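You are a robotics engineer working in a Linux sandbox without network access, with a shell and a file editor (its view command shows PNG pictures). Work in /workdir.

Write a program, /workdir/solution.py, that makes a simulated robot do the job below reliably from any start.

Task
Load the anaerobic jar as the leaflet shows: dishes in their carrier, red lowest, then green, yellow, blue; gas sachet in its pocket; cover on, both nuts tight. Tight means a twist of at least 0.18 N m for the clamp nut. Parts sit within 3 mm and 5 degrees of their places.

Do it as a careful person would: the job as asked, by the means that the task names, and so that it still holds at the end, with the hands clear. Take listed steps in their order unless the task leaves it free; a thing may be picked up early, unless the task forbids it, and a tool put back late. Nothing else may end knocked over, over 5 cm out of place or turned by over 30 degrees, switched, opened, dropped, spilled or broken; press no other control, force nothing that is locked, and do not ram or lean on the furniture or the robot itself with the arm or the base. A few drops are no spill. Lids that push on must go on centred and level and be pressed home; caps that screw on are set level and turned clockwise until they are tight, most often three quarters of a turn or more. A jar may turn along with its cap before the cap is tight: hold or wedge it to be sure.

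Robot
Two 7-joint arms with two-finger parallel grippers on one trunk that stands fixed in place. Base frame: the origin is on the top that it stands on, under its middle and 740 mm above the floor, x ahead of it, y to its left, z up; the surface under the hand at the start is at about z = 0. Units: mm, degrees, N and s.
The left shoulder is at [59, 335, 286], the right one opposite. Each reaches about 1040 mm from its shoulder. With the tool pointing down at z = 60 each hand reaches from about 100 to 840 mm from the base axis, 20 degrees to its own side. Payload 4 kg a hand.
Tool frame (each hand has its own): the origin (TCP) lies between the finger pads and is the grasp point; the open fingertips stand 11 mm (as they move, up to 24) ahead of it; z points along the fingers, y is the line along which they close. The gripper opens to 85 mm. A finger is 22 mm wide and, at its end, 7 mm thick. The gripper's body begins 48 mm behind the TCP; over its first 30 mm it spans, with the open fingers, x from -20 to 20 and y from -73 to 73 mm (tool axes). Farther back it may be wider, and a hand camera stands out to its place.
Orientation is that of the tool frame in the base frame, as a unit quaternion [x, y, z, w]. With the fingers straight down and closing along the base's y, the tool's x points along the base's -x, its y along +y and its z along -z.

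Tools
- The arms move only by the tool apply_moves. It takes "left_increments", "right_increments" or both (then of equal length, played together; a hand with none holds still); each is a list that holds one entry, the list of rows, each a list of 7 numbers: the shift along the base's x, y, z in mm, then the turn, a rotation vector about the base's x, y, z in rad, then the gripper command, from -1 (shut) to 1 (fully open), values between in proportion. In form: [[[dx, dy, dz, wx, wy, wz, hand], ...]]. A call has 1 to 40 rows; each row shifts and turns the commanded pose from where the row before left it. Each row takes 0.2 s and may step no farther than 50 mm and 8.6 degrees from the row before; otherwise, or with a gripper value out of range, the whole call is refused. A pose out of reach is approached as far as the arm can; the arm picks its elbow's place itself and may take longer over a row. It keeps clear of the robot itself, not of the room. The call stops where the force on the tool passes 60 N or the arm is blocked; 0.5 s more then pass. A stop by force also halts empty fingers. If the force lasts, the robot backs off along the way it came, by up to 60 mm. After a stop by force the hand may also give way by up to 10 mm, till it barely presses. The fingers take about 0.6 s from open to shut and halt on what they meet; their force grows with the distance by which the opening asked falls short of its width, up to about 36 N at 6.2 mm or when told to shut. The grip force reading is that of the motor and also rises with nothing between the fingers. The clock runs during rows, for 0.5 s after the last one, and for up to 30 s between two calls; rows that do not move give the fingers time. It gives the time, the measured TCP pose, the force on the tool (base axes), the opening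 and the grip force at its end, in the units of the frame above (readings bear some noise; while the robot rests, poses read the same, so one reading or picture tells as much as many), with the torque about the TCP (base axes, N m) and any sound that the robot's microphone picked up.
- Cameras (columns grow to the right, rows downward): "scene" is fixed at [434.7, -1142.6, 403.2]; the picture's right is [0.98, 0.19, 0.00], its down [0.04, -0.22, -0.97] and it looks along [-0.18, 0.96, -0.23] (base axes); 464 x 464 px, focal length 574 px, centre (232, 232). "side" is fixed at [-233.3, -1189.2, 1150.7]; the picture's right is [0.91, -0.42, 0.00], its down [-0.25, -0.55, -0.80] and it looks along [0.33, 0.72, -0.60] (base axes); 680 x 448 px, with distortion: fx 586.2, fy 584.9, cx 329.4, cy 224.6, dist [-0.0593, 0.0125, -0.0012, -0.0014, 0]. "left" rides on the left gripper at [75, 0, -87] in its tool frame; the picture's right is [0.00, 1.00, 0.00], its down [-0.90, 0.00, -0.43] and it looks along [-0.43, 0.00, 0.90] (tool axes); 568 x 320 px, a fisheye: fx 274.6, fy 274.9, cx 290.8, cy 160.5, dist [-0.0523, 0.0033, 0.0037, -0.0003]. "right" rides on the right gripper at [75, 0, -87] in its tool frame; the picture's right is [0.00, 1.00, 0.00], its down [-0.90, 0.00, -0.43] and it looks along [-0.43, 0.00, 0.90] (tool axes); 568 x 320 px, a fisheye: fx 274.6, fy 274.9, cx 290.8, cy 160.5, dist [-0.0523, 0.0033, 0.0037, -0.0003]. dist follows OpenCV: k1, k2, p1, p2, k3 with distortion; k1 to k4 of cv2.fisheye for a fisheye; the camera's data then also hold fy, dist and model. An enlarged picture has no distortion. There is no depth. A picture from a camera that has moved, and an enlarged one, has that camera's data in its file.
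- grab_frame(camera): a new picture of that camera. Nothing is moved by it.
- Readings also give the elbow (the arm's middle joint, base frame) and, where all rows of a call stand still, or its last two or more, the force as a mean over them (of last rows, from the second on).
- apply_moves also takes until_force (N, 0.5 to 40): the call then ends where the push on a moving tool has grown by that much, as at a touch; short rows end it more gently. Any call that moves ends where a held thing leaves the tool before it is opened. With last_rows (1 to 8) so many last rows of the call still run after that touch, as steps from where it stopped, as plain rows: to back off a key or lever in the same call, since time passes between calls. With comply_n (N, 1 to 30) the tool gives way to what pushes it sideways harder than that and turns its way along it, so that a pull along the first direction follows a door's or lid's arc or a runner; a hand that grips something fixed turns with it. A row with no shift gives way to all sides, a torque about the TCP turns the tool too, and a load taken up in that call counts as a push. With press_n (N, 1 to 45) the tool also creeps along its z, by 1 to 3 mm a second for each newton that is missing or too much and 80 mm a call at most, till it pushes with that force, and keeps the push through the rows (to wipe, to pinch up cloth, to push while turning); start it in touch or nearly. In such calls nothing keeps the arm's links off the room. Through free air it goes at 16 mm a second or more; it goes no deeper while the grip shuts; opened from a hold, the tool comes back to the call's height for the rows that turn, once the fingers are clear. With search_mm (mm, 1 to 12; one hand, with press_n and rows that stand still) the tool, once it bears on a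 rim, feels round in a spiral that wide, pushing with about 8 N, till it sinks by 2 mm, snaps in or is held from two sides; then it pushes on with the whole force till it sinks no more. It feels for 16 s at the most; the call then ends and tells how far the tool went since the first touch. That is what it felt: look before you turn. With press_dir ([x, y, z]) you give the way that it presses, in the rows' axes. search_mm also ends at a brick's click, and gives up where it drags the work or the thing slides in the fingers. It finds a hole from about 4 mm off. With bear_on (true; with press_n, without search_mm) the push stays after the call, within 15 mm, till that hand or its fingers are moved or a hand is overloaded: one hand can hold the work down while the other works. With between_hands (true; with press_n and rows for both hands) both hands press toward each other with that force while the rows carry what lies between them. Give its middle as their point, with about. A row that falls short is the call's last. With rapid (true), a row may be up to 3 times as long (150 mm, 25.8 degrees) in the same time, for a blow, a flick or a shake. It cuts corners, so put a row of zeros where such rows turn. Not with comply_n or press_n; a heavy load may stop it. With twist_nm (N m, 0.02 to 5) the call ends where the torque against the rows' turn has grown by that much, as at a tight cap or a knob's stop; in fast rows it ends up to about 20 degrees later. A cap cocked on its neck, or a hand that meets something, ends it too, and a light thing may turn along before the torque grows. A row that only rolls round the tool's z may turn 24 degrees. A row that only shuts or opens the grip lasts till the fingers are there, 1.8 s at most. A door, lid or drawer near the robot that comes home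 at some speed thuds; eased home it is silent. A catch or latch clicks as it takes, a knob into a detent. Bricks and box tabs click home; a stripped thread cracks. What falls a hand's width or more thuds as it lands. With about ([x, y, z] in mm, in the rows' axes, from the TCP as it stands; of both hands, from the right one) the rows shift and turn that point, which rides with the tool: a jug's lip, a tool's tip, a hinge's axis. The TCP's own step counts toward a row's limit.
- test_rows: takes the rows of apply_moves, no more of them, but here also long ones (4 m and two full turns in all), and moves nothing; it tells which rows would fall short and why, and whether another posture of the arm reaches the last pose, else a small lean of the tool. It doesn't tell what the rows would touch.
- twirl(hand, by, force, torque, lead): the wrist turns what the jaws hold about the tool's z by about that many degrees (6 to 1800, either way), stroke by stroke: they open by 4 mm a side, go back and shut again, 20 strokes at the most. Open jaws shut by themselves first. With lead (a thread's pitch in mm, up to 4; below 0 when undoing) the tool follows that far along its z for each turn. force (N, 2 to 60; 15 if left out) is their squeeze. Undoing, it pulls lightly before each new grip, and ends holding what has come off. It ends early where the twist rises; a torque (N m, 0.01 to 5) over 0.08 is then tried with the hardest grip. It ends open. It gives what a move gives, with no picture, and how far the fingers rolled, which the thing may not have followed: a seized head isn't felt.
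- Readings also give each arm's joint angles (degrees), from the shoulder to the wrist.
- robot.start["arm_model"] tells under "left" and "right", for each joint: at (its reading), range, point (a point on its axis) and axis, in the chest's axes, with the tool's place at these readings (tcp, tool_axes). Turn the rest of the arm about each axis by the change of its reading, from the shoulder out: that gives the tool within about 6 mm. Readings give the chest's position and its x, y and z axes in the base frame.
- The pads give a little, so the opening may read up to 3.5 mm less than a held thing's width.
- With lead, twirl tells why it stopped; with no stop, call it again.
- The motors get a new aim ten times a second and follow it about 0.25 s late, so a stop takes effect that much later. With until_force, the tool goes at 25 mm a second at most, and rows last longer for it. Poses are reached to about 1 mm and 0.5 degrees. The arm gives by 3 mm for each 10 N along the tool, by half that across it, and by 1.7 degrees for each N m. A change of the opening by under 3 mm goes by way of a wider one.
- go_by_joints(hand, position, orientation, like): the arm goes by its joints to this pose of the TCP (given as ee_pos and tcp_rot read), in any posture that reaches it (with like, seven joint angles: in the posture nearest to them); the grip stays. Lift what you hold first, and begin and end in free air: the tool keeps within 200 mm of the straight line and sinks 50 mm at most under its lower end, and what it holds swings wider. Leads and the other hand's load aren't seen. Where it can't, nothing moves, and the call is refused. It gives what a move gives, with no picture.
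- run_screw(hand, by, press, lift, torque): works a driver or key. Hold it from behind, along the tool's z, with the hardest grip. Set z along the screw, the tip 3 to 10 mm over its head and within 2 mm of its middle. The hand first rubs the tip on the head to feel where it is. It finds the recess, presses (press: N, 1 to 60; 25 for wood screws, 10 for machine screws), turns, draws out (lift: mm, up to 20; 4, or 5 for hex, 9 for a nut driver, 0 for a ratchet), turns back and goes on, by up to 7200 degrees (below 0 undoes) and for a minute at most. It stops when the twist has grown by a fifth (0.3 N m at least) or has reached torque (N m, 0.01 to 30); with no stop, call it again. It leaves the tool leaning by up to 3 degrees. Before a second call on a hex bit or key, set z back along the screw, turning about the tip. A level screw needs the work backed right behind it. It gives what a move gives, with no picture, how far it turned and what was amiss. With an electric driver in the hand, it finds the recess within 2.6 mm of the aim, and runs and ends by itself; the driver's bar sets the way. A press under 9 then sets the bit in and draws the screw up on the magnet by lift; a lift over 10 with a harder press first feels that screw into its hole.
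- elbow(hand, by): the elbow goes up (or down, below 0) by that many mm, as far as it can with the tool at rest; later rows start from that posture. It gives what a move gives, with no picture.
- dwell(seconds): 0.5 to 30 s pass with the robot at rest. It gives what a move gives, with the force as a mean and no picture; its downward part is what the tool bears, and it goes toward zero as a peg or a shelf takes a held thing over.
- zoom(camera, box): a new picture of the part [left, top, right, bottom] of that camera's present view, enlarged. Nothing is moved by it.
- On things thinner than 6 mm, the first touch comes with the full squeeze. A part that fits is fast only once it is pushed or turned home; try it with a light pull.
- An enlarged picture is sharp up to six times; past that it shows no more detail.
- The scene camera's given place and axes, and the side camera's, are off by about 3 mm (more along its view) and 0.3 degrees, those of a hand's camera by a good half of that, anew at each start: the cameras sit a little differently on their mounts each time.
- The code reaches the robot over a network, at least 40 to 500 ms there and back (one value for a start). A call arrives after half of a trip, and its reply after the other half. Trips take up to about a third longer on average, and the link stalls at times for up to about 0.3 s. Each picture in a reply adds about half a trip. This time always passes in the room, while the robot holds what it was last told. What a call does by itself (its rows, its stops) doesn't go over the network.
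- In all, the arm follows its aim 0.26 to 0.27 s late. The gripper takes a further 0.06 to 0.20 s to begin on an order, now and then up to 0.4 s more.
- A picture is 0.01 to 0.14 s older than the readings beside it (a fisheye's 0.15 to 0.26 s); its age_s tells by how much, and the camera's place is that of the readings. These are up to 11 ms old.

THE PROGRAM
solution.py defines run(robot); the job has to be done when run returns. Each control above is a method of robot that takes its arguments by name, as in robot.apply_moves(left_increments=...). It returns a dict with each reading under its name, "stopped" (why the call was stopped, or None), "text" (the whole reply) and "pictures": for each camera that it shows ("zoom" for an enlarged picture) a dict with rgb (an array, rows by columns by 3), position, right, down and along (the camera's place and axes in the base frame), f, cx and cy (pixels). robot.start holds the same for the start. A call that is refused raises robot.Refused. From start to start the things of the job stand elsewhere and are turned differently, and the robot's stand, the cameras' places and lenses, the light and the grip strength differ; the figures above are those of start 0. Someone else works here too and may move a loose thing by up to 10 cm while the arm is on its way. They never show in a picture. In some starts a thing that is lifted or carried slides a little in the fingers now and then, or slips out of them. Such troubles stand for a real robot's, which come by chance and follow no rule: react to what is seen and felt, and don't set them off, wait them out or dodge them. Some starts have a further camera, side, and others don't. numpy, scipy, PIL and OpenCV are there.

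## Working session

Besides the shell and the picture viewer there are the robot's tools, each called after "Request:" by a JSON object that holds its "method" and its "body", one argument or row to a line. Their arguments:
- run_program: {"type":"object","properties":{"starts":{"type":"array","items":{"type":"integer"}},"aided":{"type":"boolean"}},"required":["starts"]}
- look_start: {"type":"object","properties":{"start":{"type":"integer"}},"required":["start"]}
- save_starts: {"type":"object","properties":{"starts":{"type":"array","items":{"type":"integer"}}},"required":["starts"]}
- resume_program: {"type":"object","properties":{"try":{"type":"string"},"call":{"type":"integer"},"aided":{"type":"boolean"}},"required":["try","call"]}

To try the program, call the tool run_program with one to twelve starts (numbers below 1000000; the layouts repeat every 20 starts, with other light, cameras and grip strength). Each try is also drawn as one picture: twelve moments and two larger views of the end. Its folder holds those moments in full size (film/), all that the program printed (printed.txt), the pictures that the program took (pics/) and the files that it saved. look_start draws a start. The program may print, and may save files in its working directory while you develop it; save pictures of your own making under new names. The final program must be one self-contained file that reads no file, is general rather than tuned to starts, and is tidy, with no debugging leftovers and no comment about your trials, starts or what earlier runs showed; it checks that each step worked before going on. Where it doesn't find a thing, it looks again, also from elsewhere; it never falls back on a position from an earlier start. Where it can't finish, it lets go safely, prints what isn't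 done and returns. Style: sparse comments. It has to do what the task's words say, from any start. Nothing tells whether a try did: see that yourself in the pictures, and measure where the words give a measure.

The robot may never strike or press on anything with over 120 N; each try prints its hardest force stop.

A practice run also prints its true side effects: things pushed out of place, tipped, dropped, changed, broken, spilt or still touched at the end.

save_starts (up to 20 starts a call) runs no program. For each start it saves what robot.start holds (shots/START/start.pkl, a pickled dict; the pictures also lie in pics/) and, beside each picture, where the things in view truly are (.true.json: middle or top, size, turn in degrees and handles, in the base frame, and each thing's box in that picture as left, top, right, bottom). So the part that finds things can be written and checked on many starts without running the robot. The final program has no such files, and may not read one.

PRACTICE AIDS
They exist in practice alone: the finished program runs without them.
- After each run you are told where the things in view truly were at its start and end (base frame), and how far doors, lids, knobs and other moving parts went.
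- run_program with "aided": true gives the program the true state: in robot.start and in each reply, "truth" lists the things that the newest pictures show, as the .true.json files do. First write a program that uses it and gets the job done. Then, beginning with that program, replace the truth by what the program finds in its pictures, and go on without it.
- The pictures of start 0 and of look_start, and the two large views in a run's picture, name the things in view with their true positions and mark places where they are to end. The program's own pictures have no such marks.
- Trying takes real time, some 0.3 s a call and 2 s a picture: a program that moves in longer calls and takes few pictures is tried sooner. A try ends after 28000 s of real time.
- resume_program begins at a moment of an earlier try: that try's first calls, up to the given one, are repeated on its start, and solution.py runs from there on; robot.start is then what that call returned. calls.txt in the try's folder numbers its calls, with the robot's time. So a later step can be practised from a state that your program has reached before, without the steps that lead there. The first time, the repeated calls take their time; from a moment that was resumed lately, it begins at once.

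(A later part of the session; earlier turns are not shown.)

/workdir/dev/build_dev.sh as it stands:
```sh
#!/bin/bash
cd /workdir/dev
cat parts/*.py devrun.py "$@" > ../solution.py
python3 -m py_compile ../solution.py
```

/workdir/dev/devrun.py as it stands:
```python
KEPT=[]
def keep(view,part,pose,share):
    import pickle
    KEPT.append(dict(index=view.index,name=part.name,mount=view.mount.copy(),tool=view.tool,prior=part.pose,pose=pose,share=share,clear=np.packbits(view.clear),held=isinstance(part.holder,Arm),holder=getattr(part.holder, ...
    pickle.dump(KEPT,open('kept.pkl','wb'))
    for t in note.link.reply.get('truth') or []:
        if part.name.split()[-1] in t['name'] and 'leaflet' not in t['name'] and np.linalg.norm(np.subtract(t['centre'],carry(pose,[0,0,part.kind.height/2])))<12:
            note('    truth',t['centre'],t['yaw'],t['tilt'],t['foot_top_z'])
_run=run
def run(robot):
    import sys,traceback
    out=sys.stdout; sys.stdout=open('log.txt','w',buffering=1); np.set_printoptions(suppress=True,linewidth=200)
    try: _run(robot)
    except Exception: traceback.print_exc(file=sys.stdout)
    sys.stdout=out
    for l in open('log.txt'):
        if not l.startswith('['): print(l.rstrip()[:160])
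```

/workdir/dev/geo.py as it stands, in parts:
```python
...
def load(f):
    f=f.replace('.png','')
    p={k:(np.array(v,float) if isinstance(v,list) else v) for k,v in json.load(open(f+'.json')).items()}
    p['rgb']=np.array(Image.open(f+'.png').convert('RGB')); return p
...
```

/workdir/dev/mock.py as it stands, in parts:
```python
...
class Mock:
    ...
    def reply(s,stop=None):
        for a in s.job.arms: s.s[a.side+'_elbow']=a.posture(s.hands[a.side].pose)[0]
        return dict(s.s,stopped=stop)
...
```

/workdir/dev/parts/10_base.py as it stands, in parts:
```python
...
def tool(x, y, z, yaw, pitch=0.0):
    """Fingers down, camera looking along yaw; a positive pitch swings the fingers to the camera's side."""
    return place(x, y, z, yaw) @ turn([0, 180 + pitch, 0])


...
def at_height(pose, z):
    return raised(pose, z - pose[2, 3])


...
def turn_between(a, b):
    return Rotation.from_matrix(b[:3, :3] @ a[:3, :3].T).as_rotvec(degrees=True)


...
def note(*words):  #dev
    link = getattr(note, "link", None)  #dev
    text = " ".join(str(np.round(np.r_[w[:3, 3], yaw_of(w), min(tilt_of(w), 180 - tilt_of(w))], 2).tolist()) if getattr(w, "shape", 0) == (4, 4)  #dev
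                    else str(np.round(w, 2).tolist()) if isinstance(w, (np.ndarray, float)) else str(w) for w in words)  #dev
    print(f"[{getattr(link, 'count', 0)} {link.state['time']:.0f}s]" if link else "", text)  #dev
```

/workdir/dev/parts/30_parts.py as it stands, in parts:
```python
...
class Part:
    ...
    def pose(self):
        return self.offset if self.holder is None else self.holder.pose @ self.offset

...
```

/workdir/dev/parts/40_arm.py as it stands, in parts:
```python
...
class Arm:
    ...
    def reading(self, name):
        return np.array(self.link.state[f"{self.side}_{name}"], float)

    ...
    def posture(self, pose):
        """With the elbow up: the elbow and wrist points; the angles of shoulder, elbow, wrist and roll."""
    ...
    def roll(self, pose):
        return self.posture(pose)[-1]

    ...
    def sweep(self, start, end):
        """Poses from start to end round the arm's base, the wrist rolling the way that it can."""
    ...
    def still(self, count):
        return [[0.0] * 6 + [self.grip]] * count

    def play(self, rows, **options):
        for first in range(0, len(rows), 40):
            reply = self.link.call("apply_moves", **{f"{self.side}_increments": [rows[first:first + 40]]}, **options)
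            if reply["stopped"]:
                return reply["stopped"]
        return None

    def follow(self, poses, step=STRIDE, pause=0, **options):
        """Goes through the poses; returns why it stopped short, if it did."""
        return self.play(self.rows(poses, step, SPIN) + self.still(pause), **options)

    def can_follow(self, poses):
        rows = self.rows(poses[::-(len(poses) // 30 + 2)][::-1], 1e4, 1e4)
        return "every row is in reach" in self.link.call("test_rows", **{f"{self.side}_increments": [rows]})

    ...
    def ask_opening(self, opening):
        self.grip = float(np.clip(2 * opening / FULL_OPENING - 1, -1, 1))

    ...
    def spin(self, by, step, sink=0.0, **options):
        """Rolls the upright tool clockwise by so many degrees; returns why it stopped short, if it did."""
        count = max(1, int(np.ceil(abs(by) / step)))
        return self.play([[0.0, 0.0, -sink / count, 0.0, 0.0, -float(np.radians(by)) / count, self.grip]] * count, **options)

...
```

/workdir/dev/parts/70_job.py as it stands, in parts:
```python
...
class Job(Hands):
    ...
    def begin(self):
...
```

View /workdir/runs/016_start42/film.png

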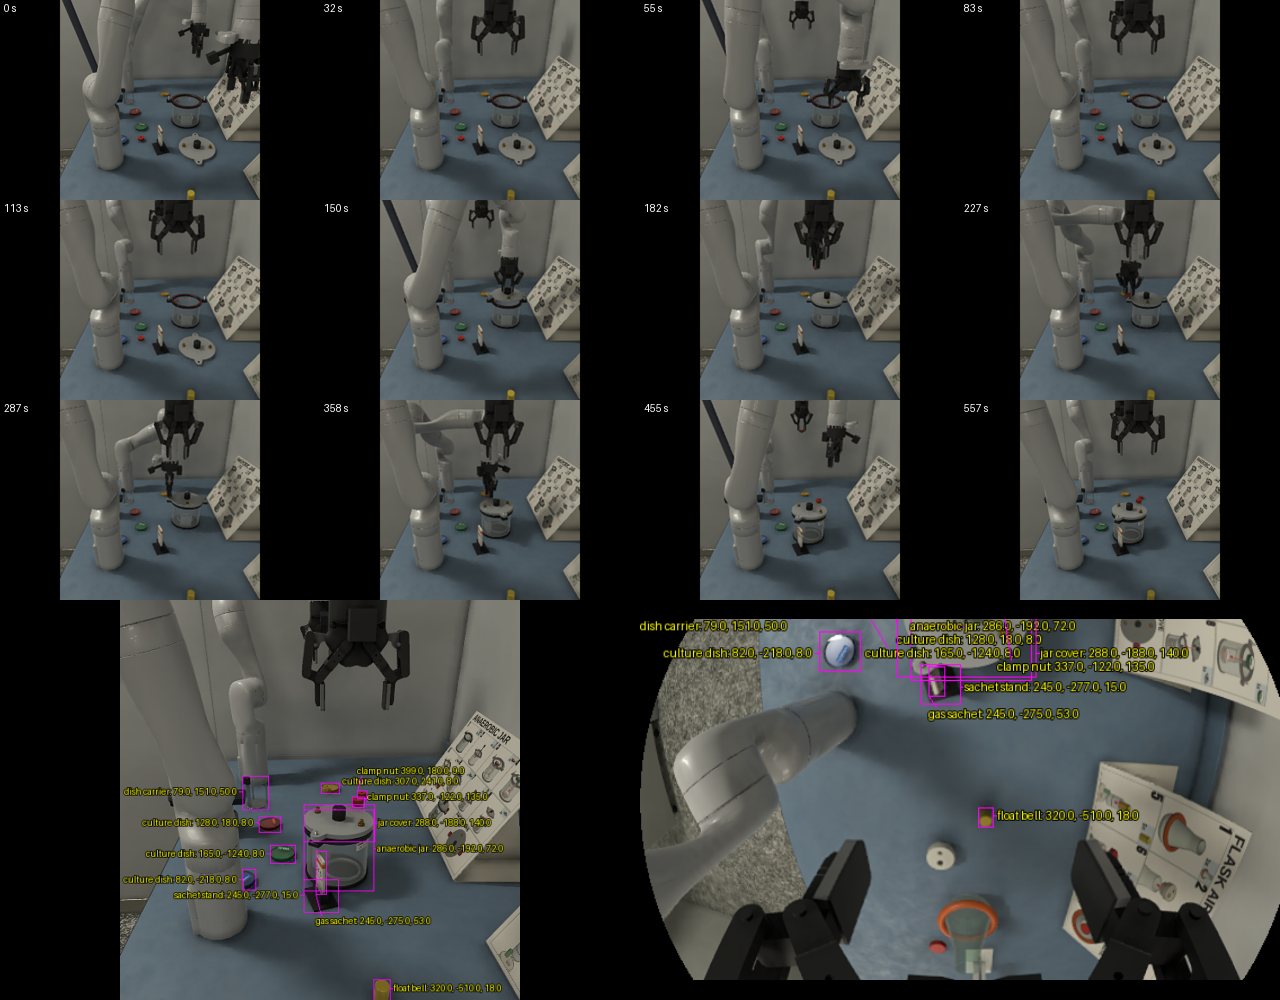

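```bash
cd /workdir; ls runs/016_start42; sed -n '128,152p' runs/016_start42/calls.txt | cut -c1-330; grep -E " at \[" runs/016_start42/log.txt | sed -n '25,40p' | cut -c1-150; cat dev/nut_test2.py | head -70
```

```text
calls.txt
film
film.png
kept.pkl
log.txt
pics
printed.txt
solution.py
128 188.3 s apply_moves
129 188.4 s zoom
130 189.3 s apply_moves
131 190.5 s apply_moves
132 191.7 s apply_moves
133 192.5 s apply_moves
134 193.3 s apply_moves
135 194.1 s apply_moves
136 194.9 s apply_moves
137 197.1 s apply_moves
138 203.7 s apply_moves
139 204.7 s apply_moves
140 206.1 s apply_moves
141 207.9 s apply_moves
142 208.0 s zoom
143 212.1 s apply_moves
144 214.1 s apply_moves
145 215.3 s apply_moves
146 219.0 s apply_moves
147 220.9 s apply_moves
148 224.7 s apply_moves
149 225.5 s apply_moves
150 226.7 s apply_moves
151 230.2 s apply_moves
152 232.2 s apply_moves
[84 131s] right at [390.6, -285.6, 83.4, 171.51, 0.23] elbow off 1 q7 -14.4
[88 135s] grip at [390.8, -284.2, 37.7, 171.74, 0.0] err [-0.01, -0.94, -0.2] [0.0, 0.0, -0.16]
[92 143s] right at [375.9, -151.4, 180.7, -94.21, 0.26] elbow off 41 q7 48.4
[95 145s] right at [382.5, -75.3, 186.9, -93.81, 0.23] elbow off 51 q7 38.1
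[114 172s] left at [168.0, -216.1, 77.4, -155.76, 0.11] elbow off 39 q7 -93.1
[118 176s] grip at [167.3, -216.5, 30.8, -155.18, 0.47] err [0.49, -0.4, -0.3] [0.01, 0.47, -0.09]
[122 182s] left at [324.6, -86.1, 299.9, -168.87, 0.57] elbow off 25 q7 -63.2
[125 185s] left at [235.8, -81.2, 197.4, -168.87, 0.57] elbow off 23 q7 -71.6
[128 188s] left at [297.2, -72.1, 190.6, -119.43, 0.34] elbow off 57 q7 -107.5
[229 384s] left at [364.5, 139.0, 75.8, 58.51, 0.11] elbow off 172 q7 138.7
[235 392s] grip at [364.7, 139.6, 31.3, 58.0, 0.11] err [-1.01, -1.38, 0.2] [-0.06, 0.1, 0.16]
[239 402s] left at [338.8, -114.4, 300.2, -139.14, 0.32] elbow off 98 q7 -80.1
[244 407s] left at [327.0, -56.5, 302.9, 161.0, 0.41] elbow off 27 q7 -30.9
[247 410s] left at [370.5, -20.6, 302.1, 100.55, 0.26] elbow off 3 q7 32.4
[250 415s] left at [244.2, 328.7, 401.6, 90.08, 0.11] elbow off 78 q7 76.7
[253 418s] left at [336.8, 351.6, 400.0, 179.54, 0.36] elbow off 15 q7 3.3
def run(robot):
    import sys,traceback,pickle
    sys.stdout=open('log.txt','w',buffering=1); np.set_printoptions(suppress=True,linewidth=200)
    now=dict(robot.start)
    class R:
        start=pickle.load(open('/workdir/shots/3/start.pkl','rb'))
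        def __getattr__(s,n): return getattr(robot,n)
    job=Job(R()); job.link.state.update(now); arm=job.arms[1]; arm.grip=-0.1
    def rep(t):
        r=job.link.reply
        note(t,arm.pose,'q7',arm.reading('joint angles')[6],arm.opening,arm.reading('ft_force'),arm.reading('wrist_torque'),{k:v for k,v in r.items() if ('allow' in k or 'mean' in k) and 'right' in k})
    def roll(by,step,grip,dz=0):
        n=int(np.ceil(abs(by)/step)); return [[0,0,dz/n,0,0,-np.radians(by/n),grip]]*n
    try:
        rep('start')
        r=job.link.call('elbow',hand='right',by=200); rep('elbow'); print(arm.reading('elbow'),arm.posture(arm.pose))
        x,y,z=429.9,-18.6,164.5
        arm.follow([tool(x,y,z,yaw_of(arm.pose))],step=3); rep('down')
        q7=arm.reading('joint angles')[6]
        arm.play(roll(-30*round((q7+105)/30),23.9,arm.grip)); rep('back')
        for k in range(10):
            arm.set_opening(0); rep('shut')
            st=None
            if k<5: st=arm.play(roll(210,23.9,-1,-0.58),twist_nm=0.1); rep('turned'); turned=210
            else:
                turned=0
                while turned<210 and not st:
                    st=arm.play(roll(15,5,-1,-0.04)+arm.still(2)); turned+=15; rep('  step')
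                    if abs(arm.reading('wrist_torque')[2])>0.33: st='tight'
            if st: break
            z-=0.58; arm.set_opening(35); arm.play(roll(-210,23.9,arm.grip)); arm.follow([tool(x,y,z,yaw_of(arm.pose))],step=3); rep('back')
        arm.set_opening(36); rep('open')
        r=job.link.call('twirl',hand='right',by=360,force=25,torque=0.26,lead=1.0); rep('twirl'); print(r['text'][-400:])
    except Exception: traceback.print_exc(file=sys.stdout)
```

```bash
cd /workdir/dev; python3 - <<'EOF'
import json
T=json.load(open('truth.json'))
for k in range(20): print(k,T[str(k)]['jar'],T[str(k)].get('leaflet'))
EOF
cat > two_test.py <<'EOF'
def run(robot):
    import sys,traceback,pickle
    sys.stdout=open('log.txt','w',buffering=1); np.set_printoptions(suppress=True,linewidth=200,precision=2)
    job=Job(robot); L,R=job.arms
    try:
        job.begin()
        for (cx,cy),heading in (((380,-60),90),((380,-60),0),((380,-60),180),((400,150),135),((330,-150),45),((380,100),0)):
            d=83*np.array([np.cos(np.radians(heading)),np.sin(np.radians(heading))])
            poses=[]
            for arm,s in ((L,1),(R,-1)):
                at=np.array([cx,cy])+s*d
                opts=[tool(*at,240,np.degrees(np.arctan2(s*d[1],s*d[0]))+o) for o in (0,30,-30,60,-60,90,-90)]
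                poses.append(next(p for p in opts if abs(arm.roll(p))<70))
            for arm,p in zip((L,R),poses):
                arm.ask_opening(36)
                way=arm.sweep(arm.pose,at_height(p,300))+[p]
                ok=arm.can_follow(way); txt=job.link.reply['text'][:400]
                st=arm.follow(way,pause=2)
                note(cx,cy,heading,arm.side,ok,st,arm.pose,'want',p,'elbow off',np.linalg.norm(arm.reading('elbow')-arm.posture(p)[0]),'' if ok else txt)
            for arm in (L,R):
                for by in (45,-90,45):
                    a=arm.pose; st=arm.spin(by,23); note('   spin',arm.side,by,st,arm.pose[:3,3]-a[:3,3],turn_between(a,arm.pose))
            for arm in (R,L):
                arm.follow([at_height(arm.pose,300)]+arm.sweep(at_height(arm.pose,300),arm.rest))
        # tracking
        arm=L; arm.follow(arm.sweep(arm.pose,tool(300,-70,260,170)),pause=2); base=arm.pose[:3,3].copy(); cmd=np.zeros(3); rng=np.random.default_rng(0)
        for k in range(24):
            step=rng.normal(size=3)*(0 if k%6==5 else (0.5,1,3,0.3,10)[k%6]); cmd+=step
            arm.play([[*map(float,step),0,0,0,arm.grip]]); note('track',step,'err',arm.pose[:3,3]-base-cmd)
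        for k in range(6):
            arm.spin(200*(-1)**k*(0.5 if k==0 else 1),23.5); e=arm.pose[:3,3]-base-cmd; arm.play(arm.still(2)); note('roll err',e,arm.pose[:3,3]-base-cmd,arm.reading('ft_force'),arm.reading('wrist_torque'))
        print(job.link.reply['text'])
    except Exception: traceback.print_exc(file=sys.stdout)
EOF
./build_dev.sh two_test.py
```

```text
0 [371.0, 59.0, 155.0] [645.0, 28.0, -82.0]
1 [367.0, 107.0, 70.0] None
2 [381.0, -76.0, 176.0] [639.0, -40.0, -94.0]
3 [348.0, -30.0, -172.0] [648.0, -134.0, -91.0]
4 [444.0, 69.0, 177.0] [694.0, 80.0, -96.0]
5 [349.0, 13.0, -84.0] [707.0, -26.0, -96.0]
6 [436.0, 204.0, -51.0] [703.0, 42.0, -91.0]
7 [360.0, 50.0, -90.0] [694.0, -72.0, -85.0]
8 [300.0, 86.0, -93.0] [662.0, 60.0, -88.0]
9 [459.0, 85.0, -95.0] [654.0, 29.0, -90.0]
10 [427.0, 9.0, -88.0] [677.0, -22.0, -81.0]
11 [331.0, -30.0, -88.0] [682.0, -124.0, -91.0]
12 [318.0, -47.0, 24.0] [692.0, -7.0, -95.0]
13 [321.0, 37.0, -89.0] [636.0, -54.0, -90.0]
14 [425.0, 134.0, -89.0] [575.0, -116.0, -128.0]
15 [381.0, 25.0, 112.0] [672.0, 14.0, -90.0]
16 [326.0, -7.0, 172.0] [610.0, -65.0, -93.0]
17 [449.0, -83.0, -173.0] [682.0, -107.0, -88.0]
18 [361.0, -16.0, -5.0] [657.0, -150.0, -86.0]
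19 [398.0, -47.0, 170.0] [632.0, -178.0, -89.0]
```

Request:
{"method": "run_program", "body": {
  "starts": [42]
}}

```text
start 42: the program ran to its end; ended at 229 s after 113 calls; force stops 0; side effects: none; picture: runs/017_start42/film.png
truly, at the start (base frame, mm): anaerobic jar middle [381.0, -76.0, 69.0], turned 176.0 degrees; dish carrier middle [79.0, 151.0, 50.0], turned 147.0 degrees; culture dish middle [128.0, 18.0, 8.0], turned 98.0 degrees; culture dish middle [165.0, -124.0, 8.0], turned 162.0 degrees; culture dish middle [307.0, 241.0, 8.0], turned -67.0 degrees; culture dish middle [82.0, -218.0, 8.0], turned 55.0 degrees; gas sachet middle [246.0, -272.0, 53.0], turned -75.0 degrees; jar cover middle [391.0, -283.0, 18.0], turned -98.0 degrees; clamp nut middle [167.0, -216.0, 9.0], turned 100.0 degrees; clamp nut middle [365.0, 140.0, 9.0], turned -137.0 degrees; jar leaflet middle [639.0, -40.0, 133.0], turned -94.0 degrees; float bell middle [320.0, -510.0, 18.0], turned -90.0 degrees; airlock leaflet middle [619.0, -620.0, 133.0], turned -90.0 degrees; sachet stand middle [246.0, -272.0, 15.0], turned -75.0 degrees; silicone bung middle [240.0, -590.0, 16.0], turned -90.0 degrees
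truly, at the end (base frame, mm): anaerobic jar middle [381.0, -76.0, 69.0], turned 176.0 degrees; dish carrier middle [79.0, 151.0, 50.0], turned 147.0 degrees; culture dish middle [128.0, 18.0, 8.0], turned 98.0 degrees; culture dish middle [165.0, -124.0, 8.0], turned 162.0 degrees; culture dish middle [307.0, 241.0, 8.0], turned -67.0 degrees; culture dish middle [82.0, -218.0, 8.0], turned 55.0 degrees; gas sachet middle [246.0, -272.0, 53.0], turned -75.0 degrees; jar cover middle [391.0, -283.0, 18.0], turned -98.0 degrees; clamp nut middle [167.0, -216.0, 9.0], turned 100.0 degrees; clamp nut middle [365.0, 140.0, 9.0], turned -137.0 degrees; sachet stand middle [246.0, -272.0, 15.0], turned -75.0 degrees; jar leaflet middle [639.0, -40.0, 133.0], turned -94.0 degrees; float bell middle [320.0, -510.0, 18.0], turned -90.0 degrees
```

```bash
cd /workdir; cut -c1-420 runs/017_start42/log.txt | grep -v "   spin" ; grep "   spin" runs/017_start42/log.txt | cut -c1-130 | head -40
```

```text
[3 7s] unwound [289.6, 330.6, 400.4, 90.0, 0.23] [-0.7, -11.7, 0.0, 99.5, -0.2, 92.0, 90.7]
[4 20s] unwound [289.6, -330.0, 399.8, -90.08, 0.26] [0.9, -11.6, 1.1, 99.5, 0.0, 92.2, 90.2]
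[6 25s] 380 -60 90 left True None [379.3, 21.6, 238.3, 90.16, 0.34] want [380.0, 23.0, 240.0, 90.0, 0.0] elbow off 46.98 
[8 29s] 380 -60 90 right True None [382.7, -141.3, 248.3, -89.69, 3.3] want [380.0, -143.0, 240.0, -90.0, 0.0] elbow off 32.25 
[18 50s] 380 -60 0 left True None [463.6, -58.1, 240.3, 90.16, 0.36] want [463.0, -60.0, 240.0, 90.0, 0.0] elbow off 40.12 
[20 56s] 380 -60 0 right True None [296.2, -59.3, 240.2, -179.77, 0.11] want [297.0, -60.0, 240.0, -180.0, 0.0] elbow off 20.85 
[30 79s] 380 -60 180 left True None [294.3, -57.5, 238.3, 179.54, 0.11] want [297.0, -60.0, 240.0, 180.0, 0.0] elbow off 6.03 
[32 84s] 380 -60 180 right True None [462.6, -59.8, 238.1, -89.84, 0.16] want [463.0, -60.0, 240.0, -90.0, 0.0] elbow off 1.17 
[42 105s] 400 150 135 left True None [340.2, 209.7, 239.6, 134.97, 0.26] want [341.31, 208.69, 240.0, 135.0, 0.0] elbow off 4.33 
[44 111s] 400 150 135 right True None [458.3, 92.5, 238.8, -74.89, 0.23] want [458.69, 91.31, 240.0, -75.0, 0.0] elbow off 48.14 
[54 134s] 330 -150 45 left True None [388.5, -91.8, 239.4, 75.46, 0.36] want [388.69, -91.31, 240.0, 75.0, 0.0] elbow off 9.47 
[56 137s] 330 -150 45 right True None [268.2, -209.7, 238.0, -134.97, 0.11] want [271.31, -208.69, 240.0, -135.0, 0.0] elbow off 13.01 
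[66 159s] 380 100 0 left True None [462.8, 99.7, 239.3, 90.08, 0.16] want [463.0, 100.0, 240.0, 90.0, 0.0] elbow off 6.99 
[68 163s] 380 100 0 right False None [313.0, 68.8, 305.0, -174.04, 0.16] want [297.0, 100.0, 240.0, -180.0, 0.0] elbow off 45.58 right hand would fall short: row 12, 13 (row 12: the arm would meet the other arm; short by 25.0 mm and 2.0 degrees; another posture of the arm reaches the last pose)
[78 185s] track [0.06, -0.07, 0.32] err [1.24, 0.07, 0.98]
[79 186s] track [0.1, -0.54, 0.36] err [1.03, 0.6, 0.42]
[80 186s] track [3.91, 2.84, -2.11] err [1.02, -0.54, 1.13]
[81 187s] track [-0.38, -0.19, 0.01] err [0.1, -0.45, 1.12]
[82 188s] track [-23.25, -2.19, -12.46] err [0.35, -0.76, 0.58]
[83 189s] track [-0.0, -0.0, -0.0] err [0.75, -0.66, 0.58]
[84 190s] track [0.21, 0.52, -0.06] err [0.54, -0.39, 1.54]
[85 190s] track [1.37, -0.67, 0.35] err [1.38, 0.18, 1.19]
[86 191s] track [2.71, 0.28, -2.23] err [0.87, -0.1, 1.32]
[87 192s] track [-0.28, -0.14, 0.07] err [0.14, 0.13, 2.15]
[88 193s] track [-10.1, -2.09, -1.59] err [0.24, 1.23, 0.45]
[89 194s] track [0.0, 0.0, 0.0] err [0.24, 1.03, 0.75]
[90 195s] track [-0.33, -0.06, 0.39] err [0.57, 1.19, 1.05]
[91 195s] track [1.49, -1.26, 1.51] err [1.17, 0.25, 0.64]
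[92 196s] track [4.04, 2.34, 0.79] err [0.84, 0.31, 1.65]
[93 197s] track [-0.09, 0.44, 0.59] err [1.13, 1.07, 1.06]
[94 198s] track [18.02, 13.15, 3.57] err [1.11, -0.18, 2.28]
[95 199s] track [-0.0, -0.0, 0.0] err [0.91, -0.48, 1.88]
[96 200s] track [-0.64, 0.2, 0.21] err [1.56, -0.68, 1.77]
[97 200s] track [0.7, -1.18, -0.66] err [0.76, -0.5, 1.33]
[98 201s] track [-1.31, -3.51, 5.22] err [0.87, -1.09, 1.51]
[99 202s] track [-0.15, 0.1, -0.08] err [1.02, -0.88, 1.19]
[100 203s] track [15.83, 13.2, 6.33] err [1.09, 0.21, 0.86]
[101 204s] track [-0.0, 0.0, 0.0] err [1.09, 0.11, 0.86]
[103 206s] roll err [2.19, -0.59, 2.56] [1.79, -0.69, 2.46] [-0.9, -0.2, 0.7] [0.01, 0.02, -0.01]
[105 211s] roll err [2.29, -1.09, 2.26] [2.79, -0.79, 1.86] [0.0, 0.4, -0.1] [0.0, 0.05, 0.05]
[107 216s] roll err [-0.21, 0.21, 1.06] [1.19, 0.21, 1.36] [-0.5, 0.2, 1.3] [0.01, -0.01, -0.01]
[109 220s] roll err [1.49, 0.31, 0.36] [1.69, 0.61, 0.16] [-0.4, -0.3, -0.1] [0.01, -0.01, 0.01]
[111 225s] roll err [1.39, 0.21, 1.96] [0.89, 0.11, 1.76] [-1.1, -0.1, -0.6] [-0.02, -0.01, 0.02]
[113 229s] roll err [1.29, -0.89, 0.96] [1.49, -0.69, 0.76] [-1.4, -0.3, -0.4] [-0.02, 0.03, 0.04]
time: 228.9
left_ee_pos: [312.9, -50.9, 259.8]
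left_tcp_rot: [0.706, 0.708, 0.001, 0.002]
left_ft_force: [-1.4, -0.3, -0.4]
left_mean force: [-0.04, 0.03, 0.13]
left_wrist_torque: [-0.02, 0.03, 0.04]
left_width: 35.4
left_grasp_force: 0.0
left_joint angles: [98.4, 34.8, 70.6, 88.9, -33.2, 79.6, -115.3]
left_elbow: [36.3, 85.6, 626.7]
right_ee_pos: [290.0, -330.9, 399.8]
right_tcp_rot: [0.707, 0.707, 0.0, -0.003]
right_ft_force: [-0.1, 0.7, 0.4]
right_mean force: [0.04, -0.24, -0.03]
right_wrist_torque: [-0.02, 0.01, 0.02]
right_width: 36.5
right_grasp_force: 0.0
right_joint angles: [10.9, -11.8, 8.6, 99.6, 1.6, 92.3, 87.6]
right_elbow: [-22.8, -351.5, 698.9]
left joints allow a turn about the tool's z of: [330.0, -80.0]
chest position: [-0.1, -0.1, 285.7]
chest axes: [[1.0, 0.0, 0.0], [0.0, 1.0, 0.0], [0.0, 0.0, 1.0]]
[9 30s]    spin left 45 None [0.3, -4.8, 11.0] [-2.32, 0.06, -45.47]
[10 32s]    spin left -90 None [-21.4, -14.0, -0.8] [-3.69, -5.6, 81.44]
[11 33s]    spin left 45 None [16.7, 12.8, 2.1] [1.39, 4.0, -38.61]
[12 34s]    spin right 45 None [-6.5, 1.3, 0.1] [-0.66, -1.66, -42.56]
[13 36s]    spin right -90 None [24.5, 7.2, -0.9] [3.09, 4.77, 82.61]
[14 37s]    spin right 45 None [-18.4, -8.7, 1.5] [-1.45, -3.62, -39.74]
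[21 57s]    spin left 45 None [-0.1, -0.8, -0.8] [0.15, -0.26, -45.24]
[22 58s]    spin left -90 None [-0.5, -1.4, -1.5] [-0.43, 0.24, 90.3]
[23 60s]    spin left 45 None [1.0, 0.9, 0.8] [0.33, -0.17, -45.39]
[24 61s]    spin right 45 None [-0.5, 0.0, -0.4] [-0.3, 0.15, -45.26]
[25 63s]    spin right -90 None [1.4, 0.7, -0.4] [-0.15, -0.16, 90.31]
[26 64s]    spin right 45 None [-1.2, -0.3, 0.4] [0.13, 0.31, -45.28]
[33 85s]    spin left 45 None [0.0, -0.3, 0.9] [0.34, -0.16, -45.19]
[34 87s]    spin left -90 None [0.5, -1.8, 0.9] [-0.23, 0.14, 90.67]
[35 88s]    spin left 45 None [0.5, -0.2, -0.3] [-0.0, -0.12, -45.72]
[36 89s]    spin right 45 None [0.4, -0.2, 0.3] [0.18, 0.23, -45.6]
[37 91s]    spin right -90 None [-0.4, 0.1, 0.1] [-0.43, -0.24, 90.67]
[38 92s]    spin right 45 None [0.4, 0.9, 0.2] [0.01, -0.06, -45.55]
[45 112s]    spin left 45 None [0.6, -0.2, 1.0] [0.12, -0.11, -45.3]
[46 114s]    spin left -90 None [0.1, -0.9, 0.5] [-0.38, 0.05, 89.87]
[47 116s]    spin left 45 None [0.2, -0.6, -0.4] [-0.41, -0.27, -44.57]
[48 117s]    spin right 45 None [-0.6, 0.6, 0.7] [-0.27, 0.34, -45.2]
[49 118s]    spin right -90 None [5.9, 4.1, -0.9] [-0.38, 3.99, 85.38]
[50 120s]    spin right 45 None [-5.0, -3.4, -0.8] [1.77, -3.48, -40.44]
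[57 139s]    spin left 45 None [7.0, -5.1, 1.4] [1.95, 3.06, -40.38]
[58 140s]    spin left -90 None [-7.0, 5.7, 0.6] [-1.11, -3.72, 85.68]
[59 142s]    spin left 45 None [0.4, 0.0, -1.3] [0.42, 0.03, -45.46]
[60 143s]    spin right 45 None [0.7, 0.2, 0.1] [0.04, -0.06, -44.91]
[61 145s]    spin right -90 None [1.2, 0.4, 1.5] [-0.31, 0.13, 90.21]
[62 146s]    spin right 45 None [-0.9, 0.2, -0.3] [-0.01, 0.1, -45.4]
[69 164s]    spin left 45 None [0.7, -4.8, 0.8] [2.51, 1.43, -43.92]
[70 166s]    spin left -90 None [-0.7, 4.6, -1.2] [-1.73, -2.43, 89.05]
[71 167s]    spin left 45 None [0.6, -0.4, 0.8] [0.4, -0.32, -45.07]
[72 169s]    spin right 45 None [-0.1, -0.4, 0.3] [0.05, 0.37, -45.33]
[73 170s]    spin right -90 None [1.5, -0.1, 0.2] [-0.32, 0.0, 90.19]
[74 172s]    spin right 45 None [-0.6, 0.8, 0.6] [0.24, 0.08, -45.2]
```

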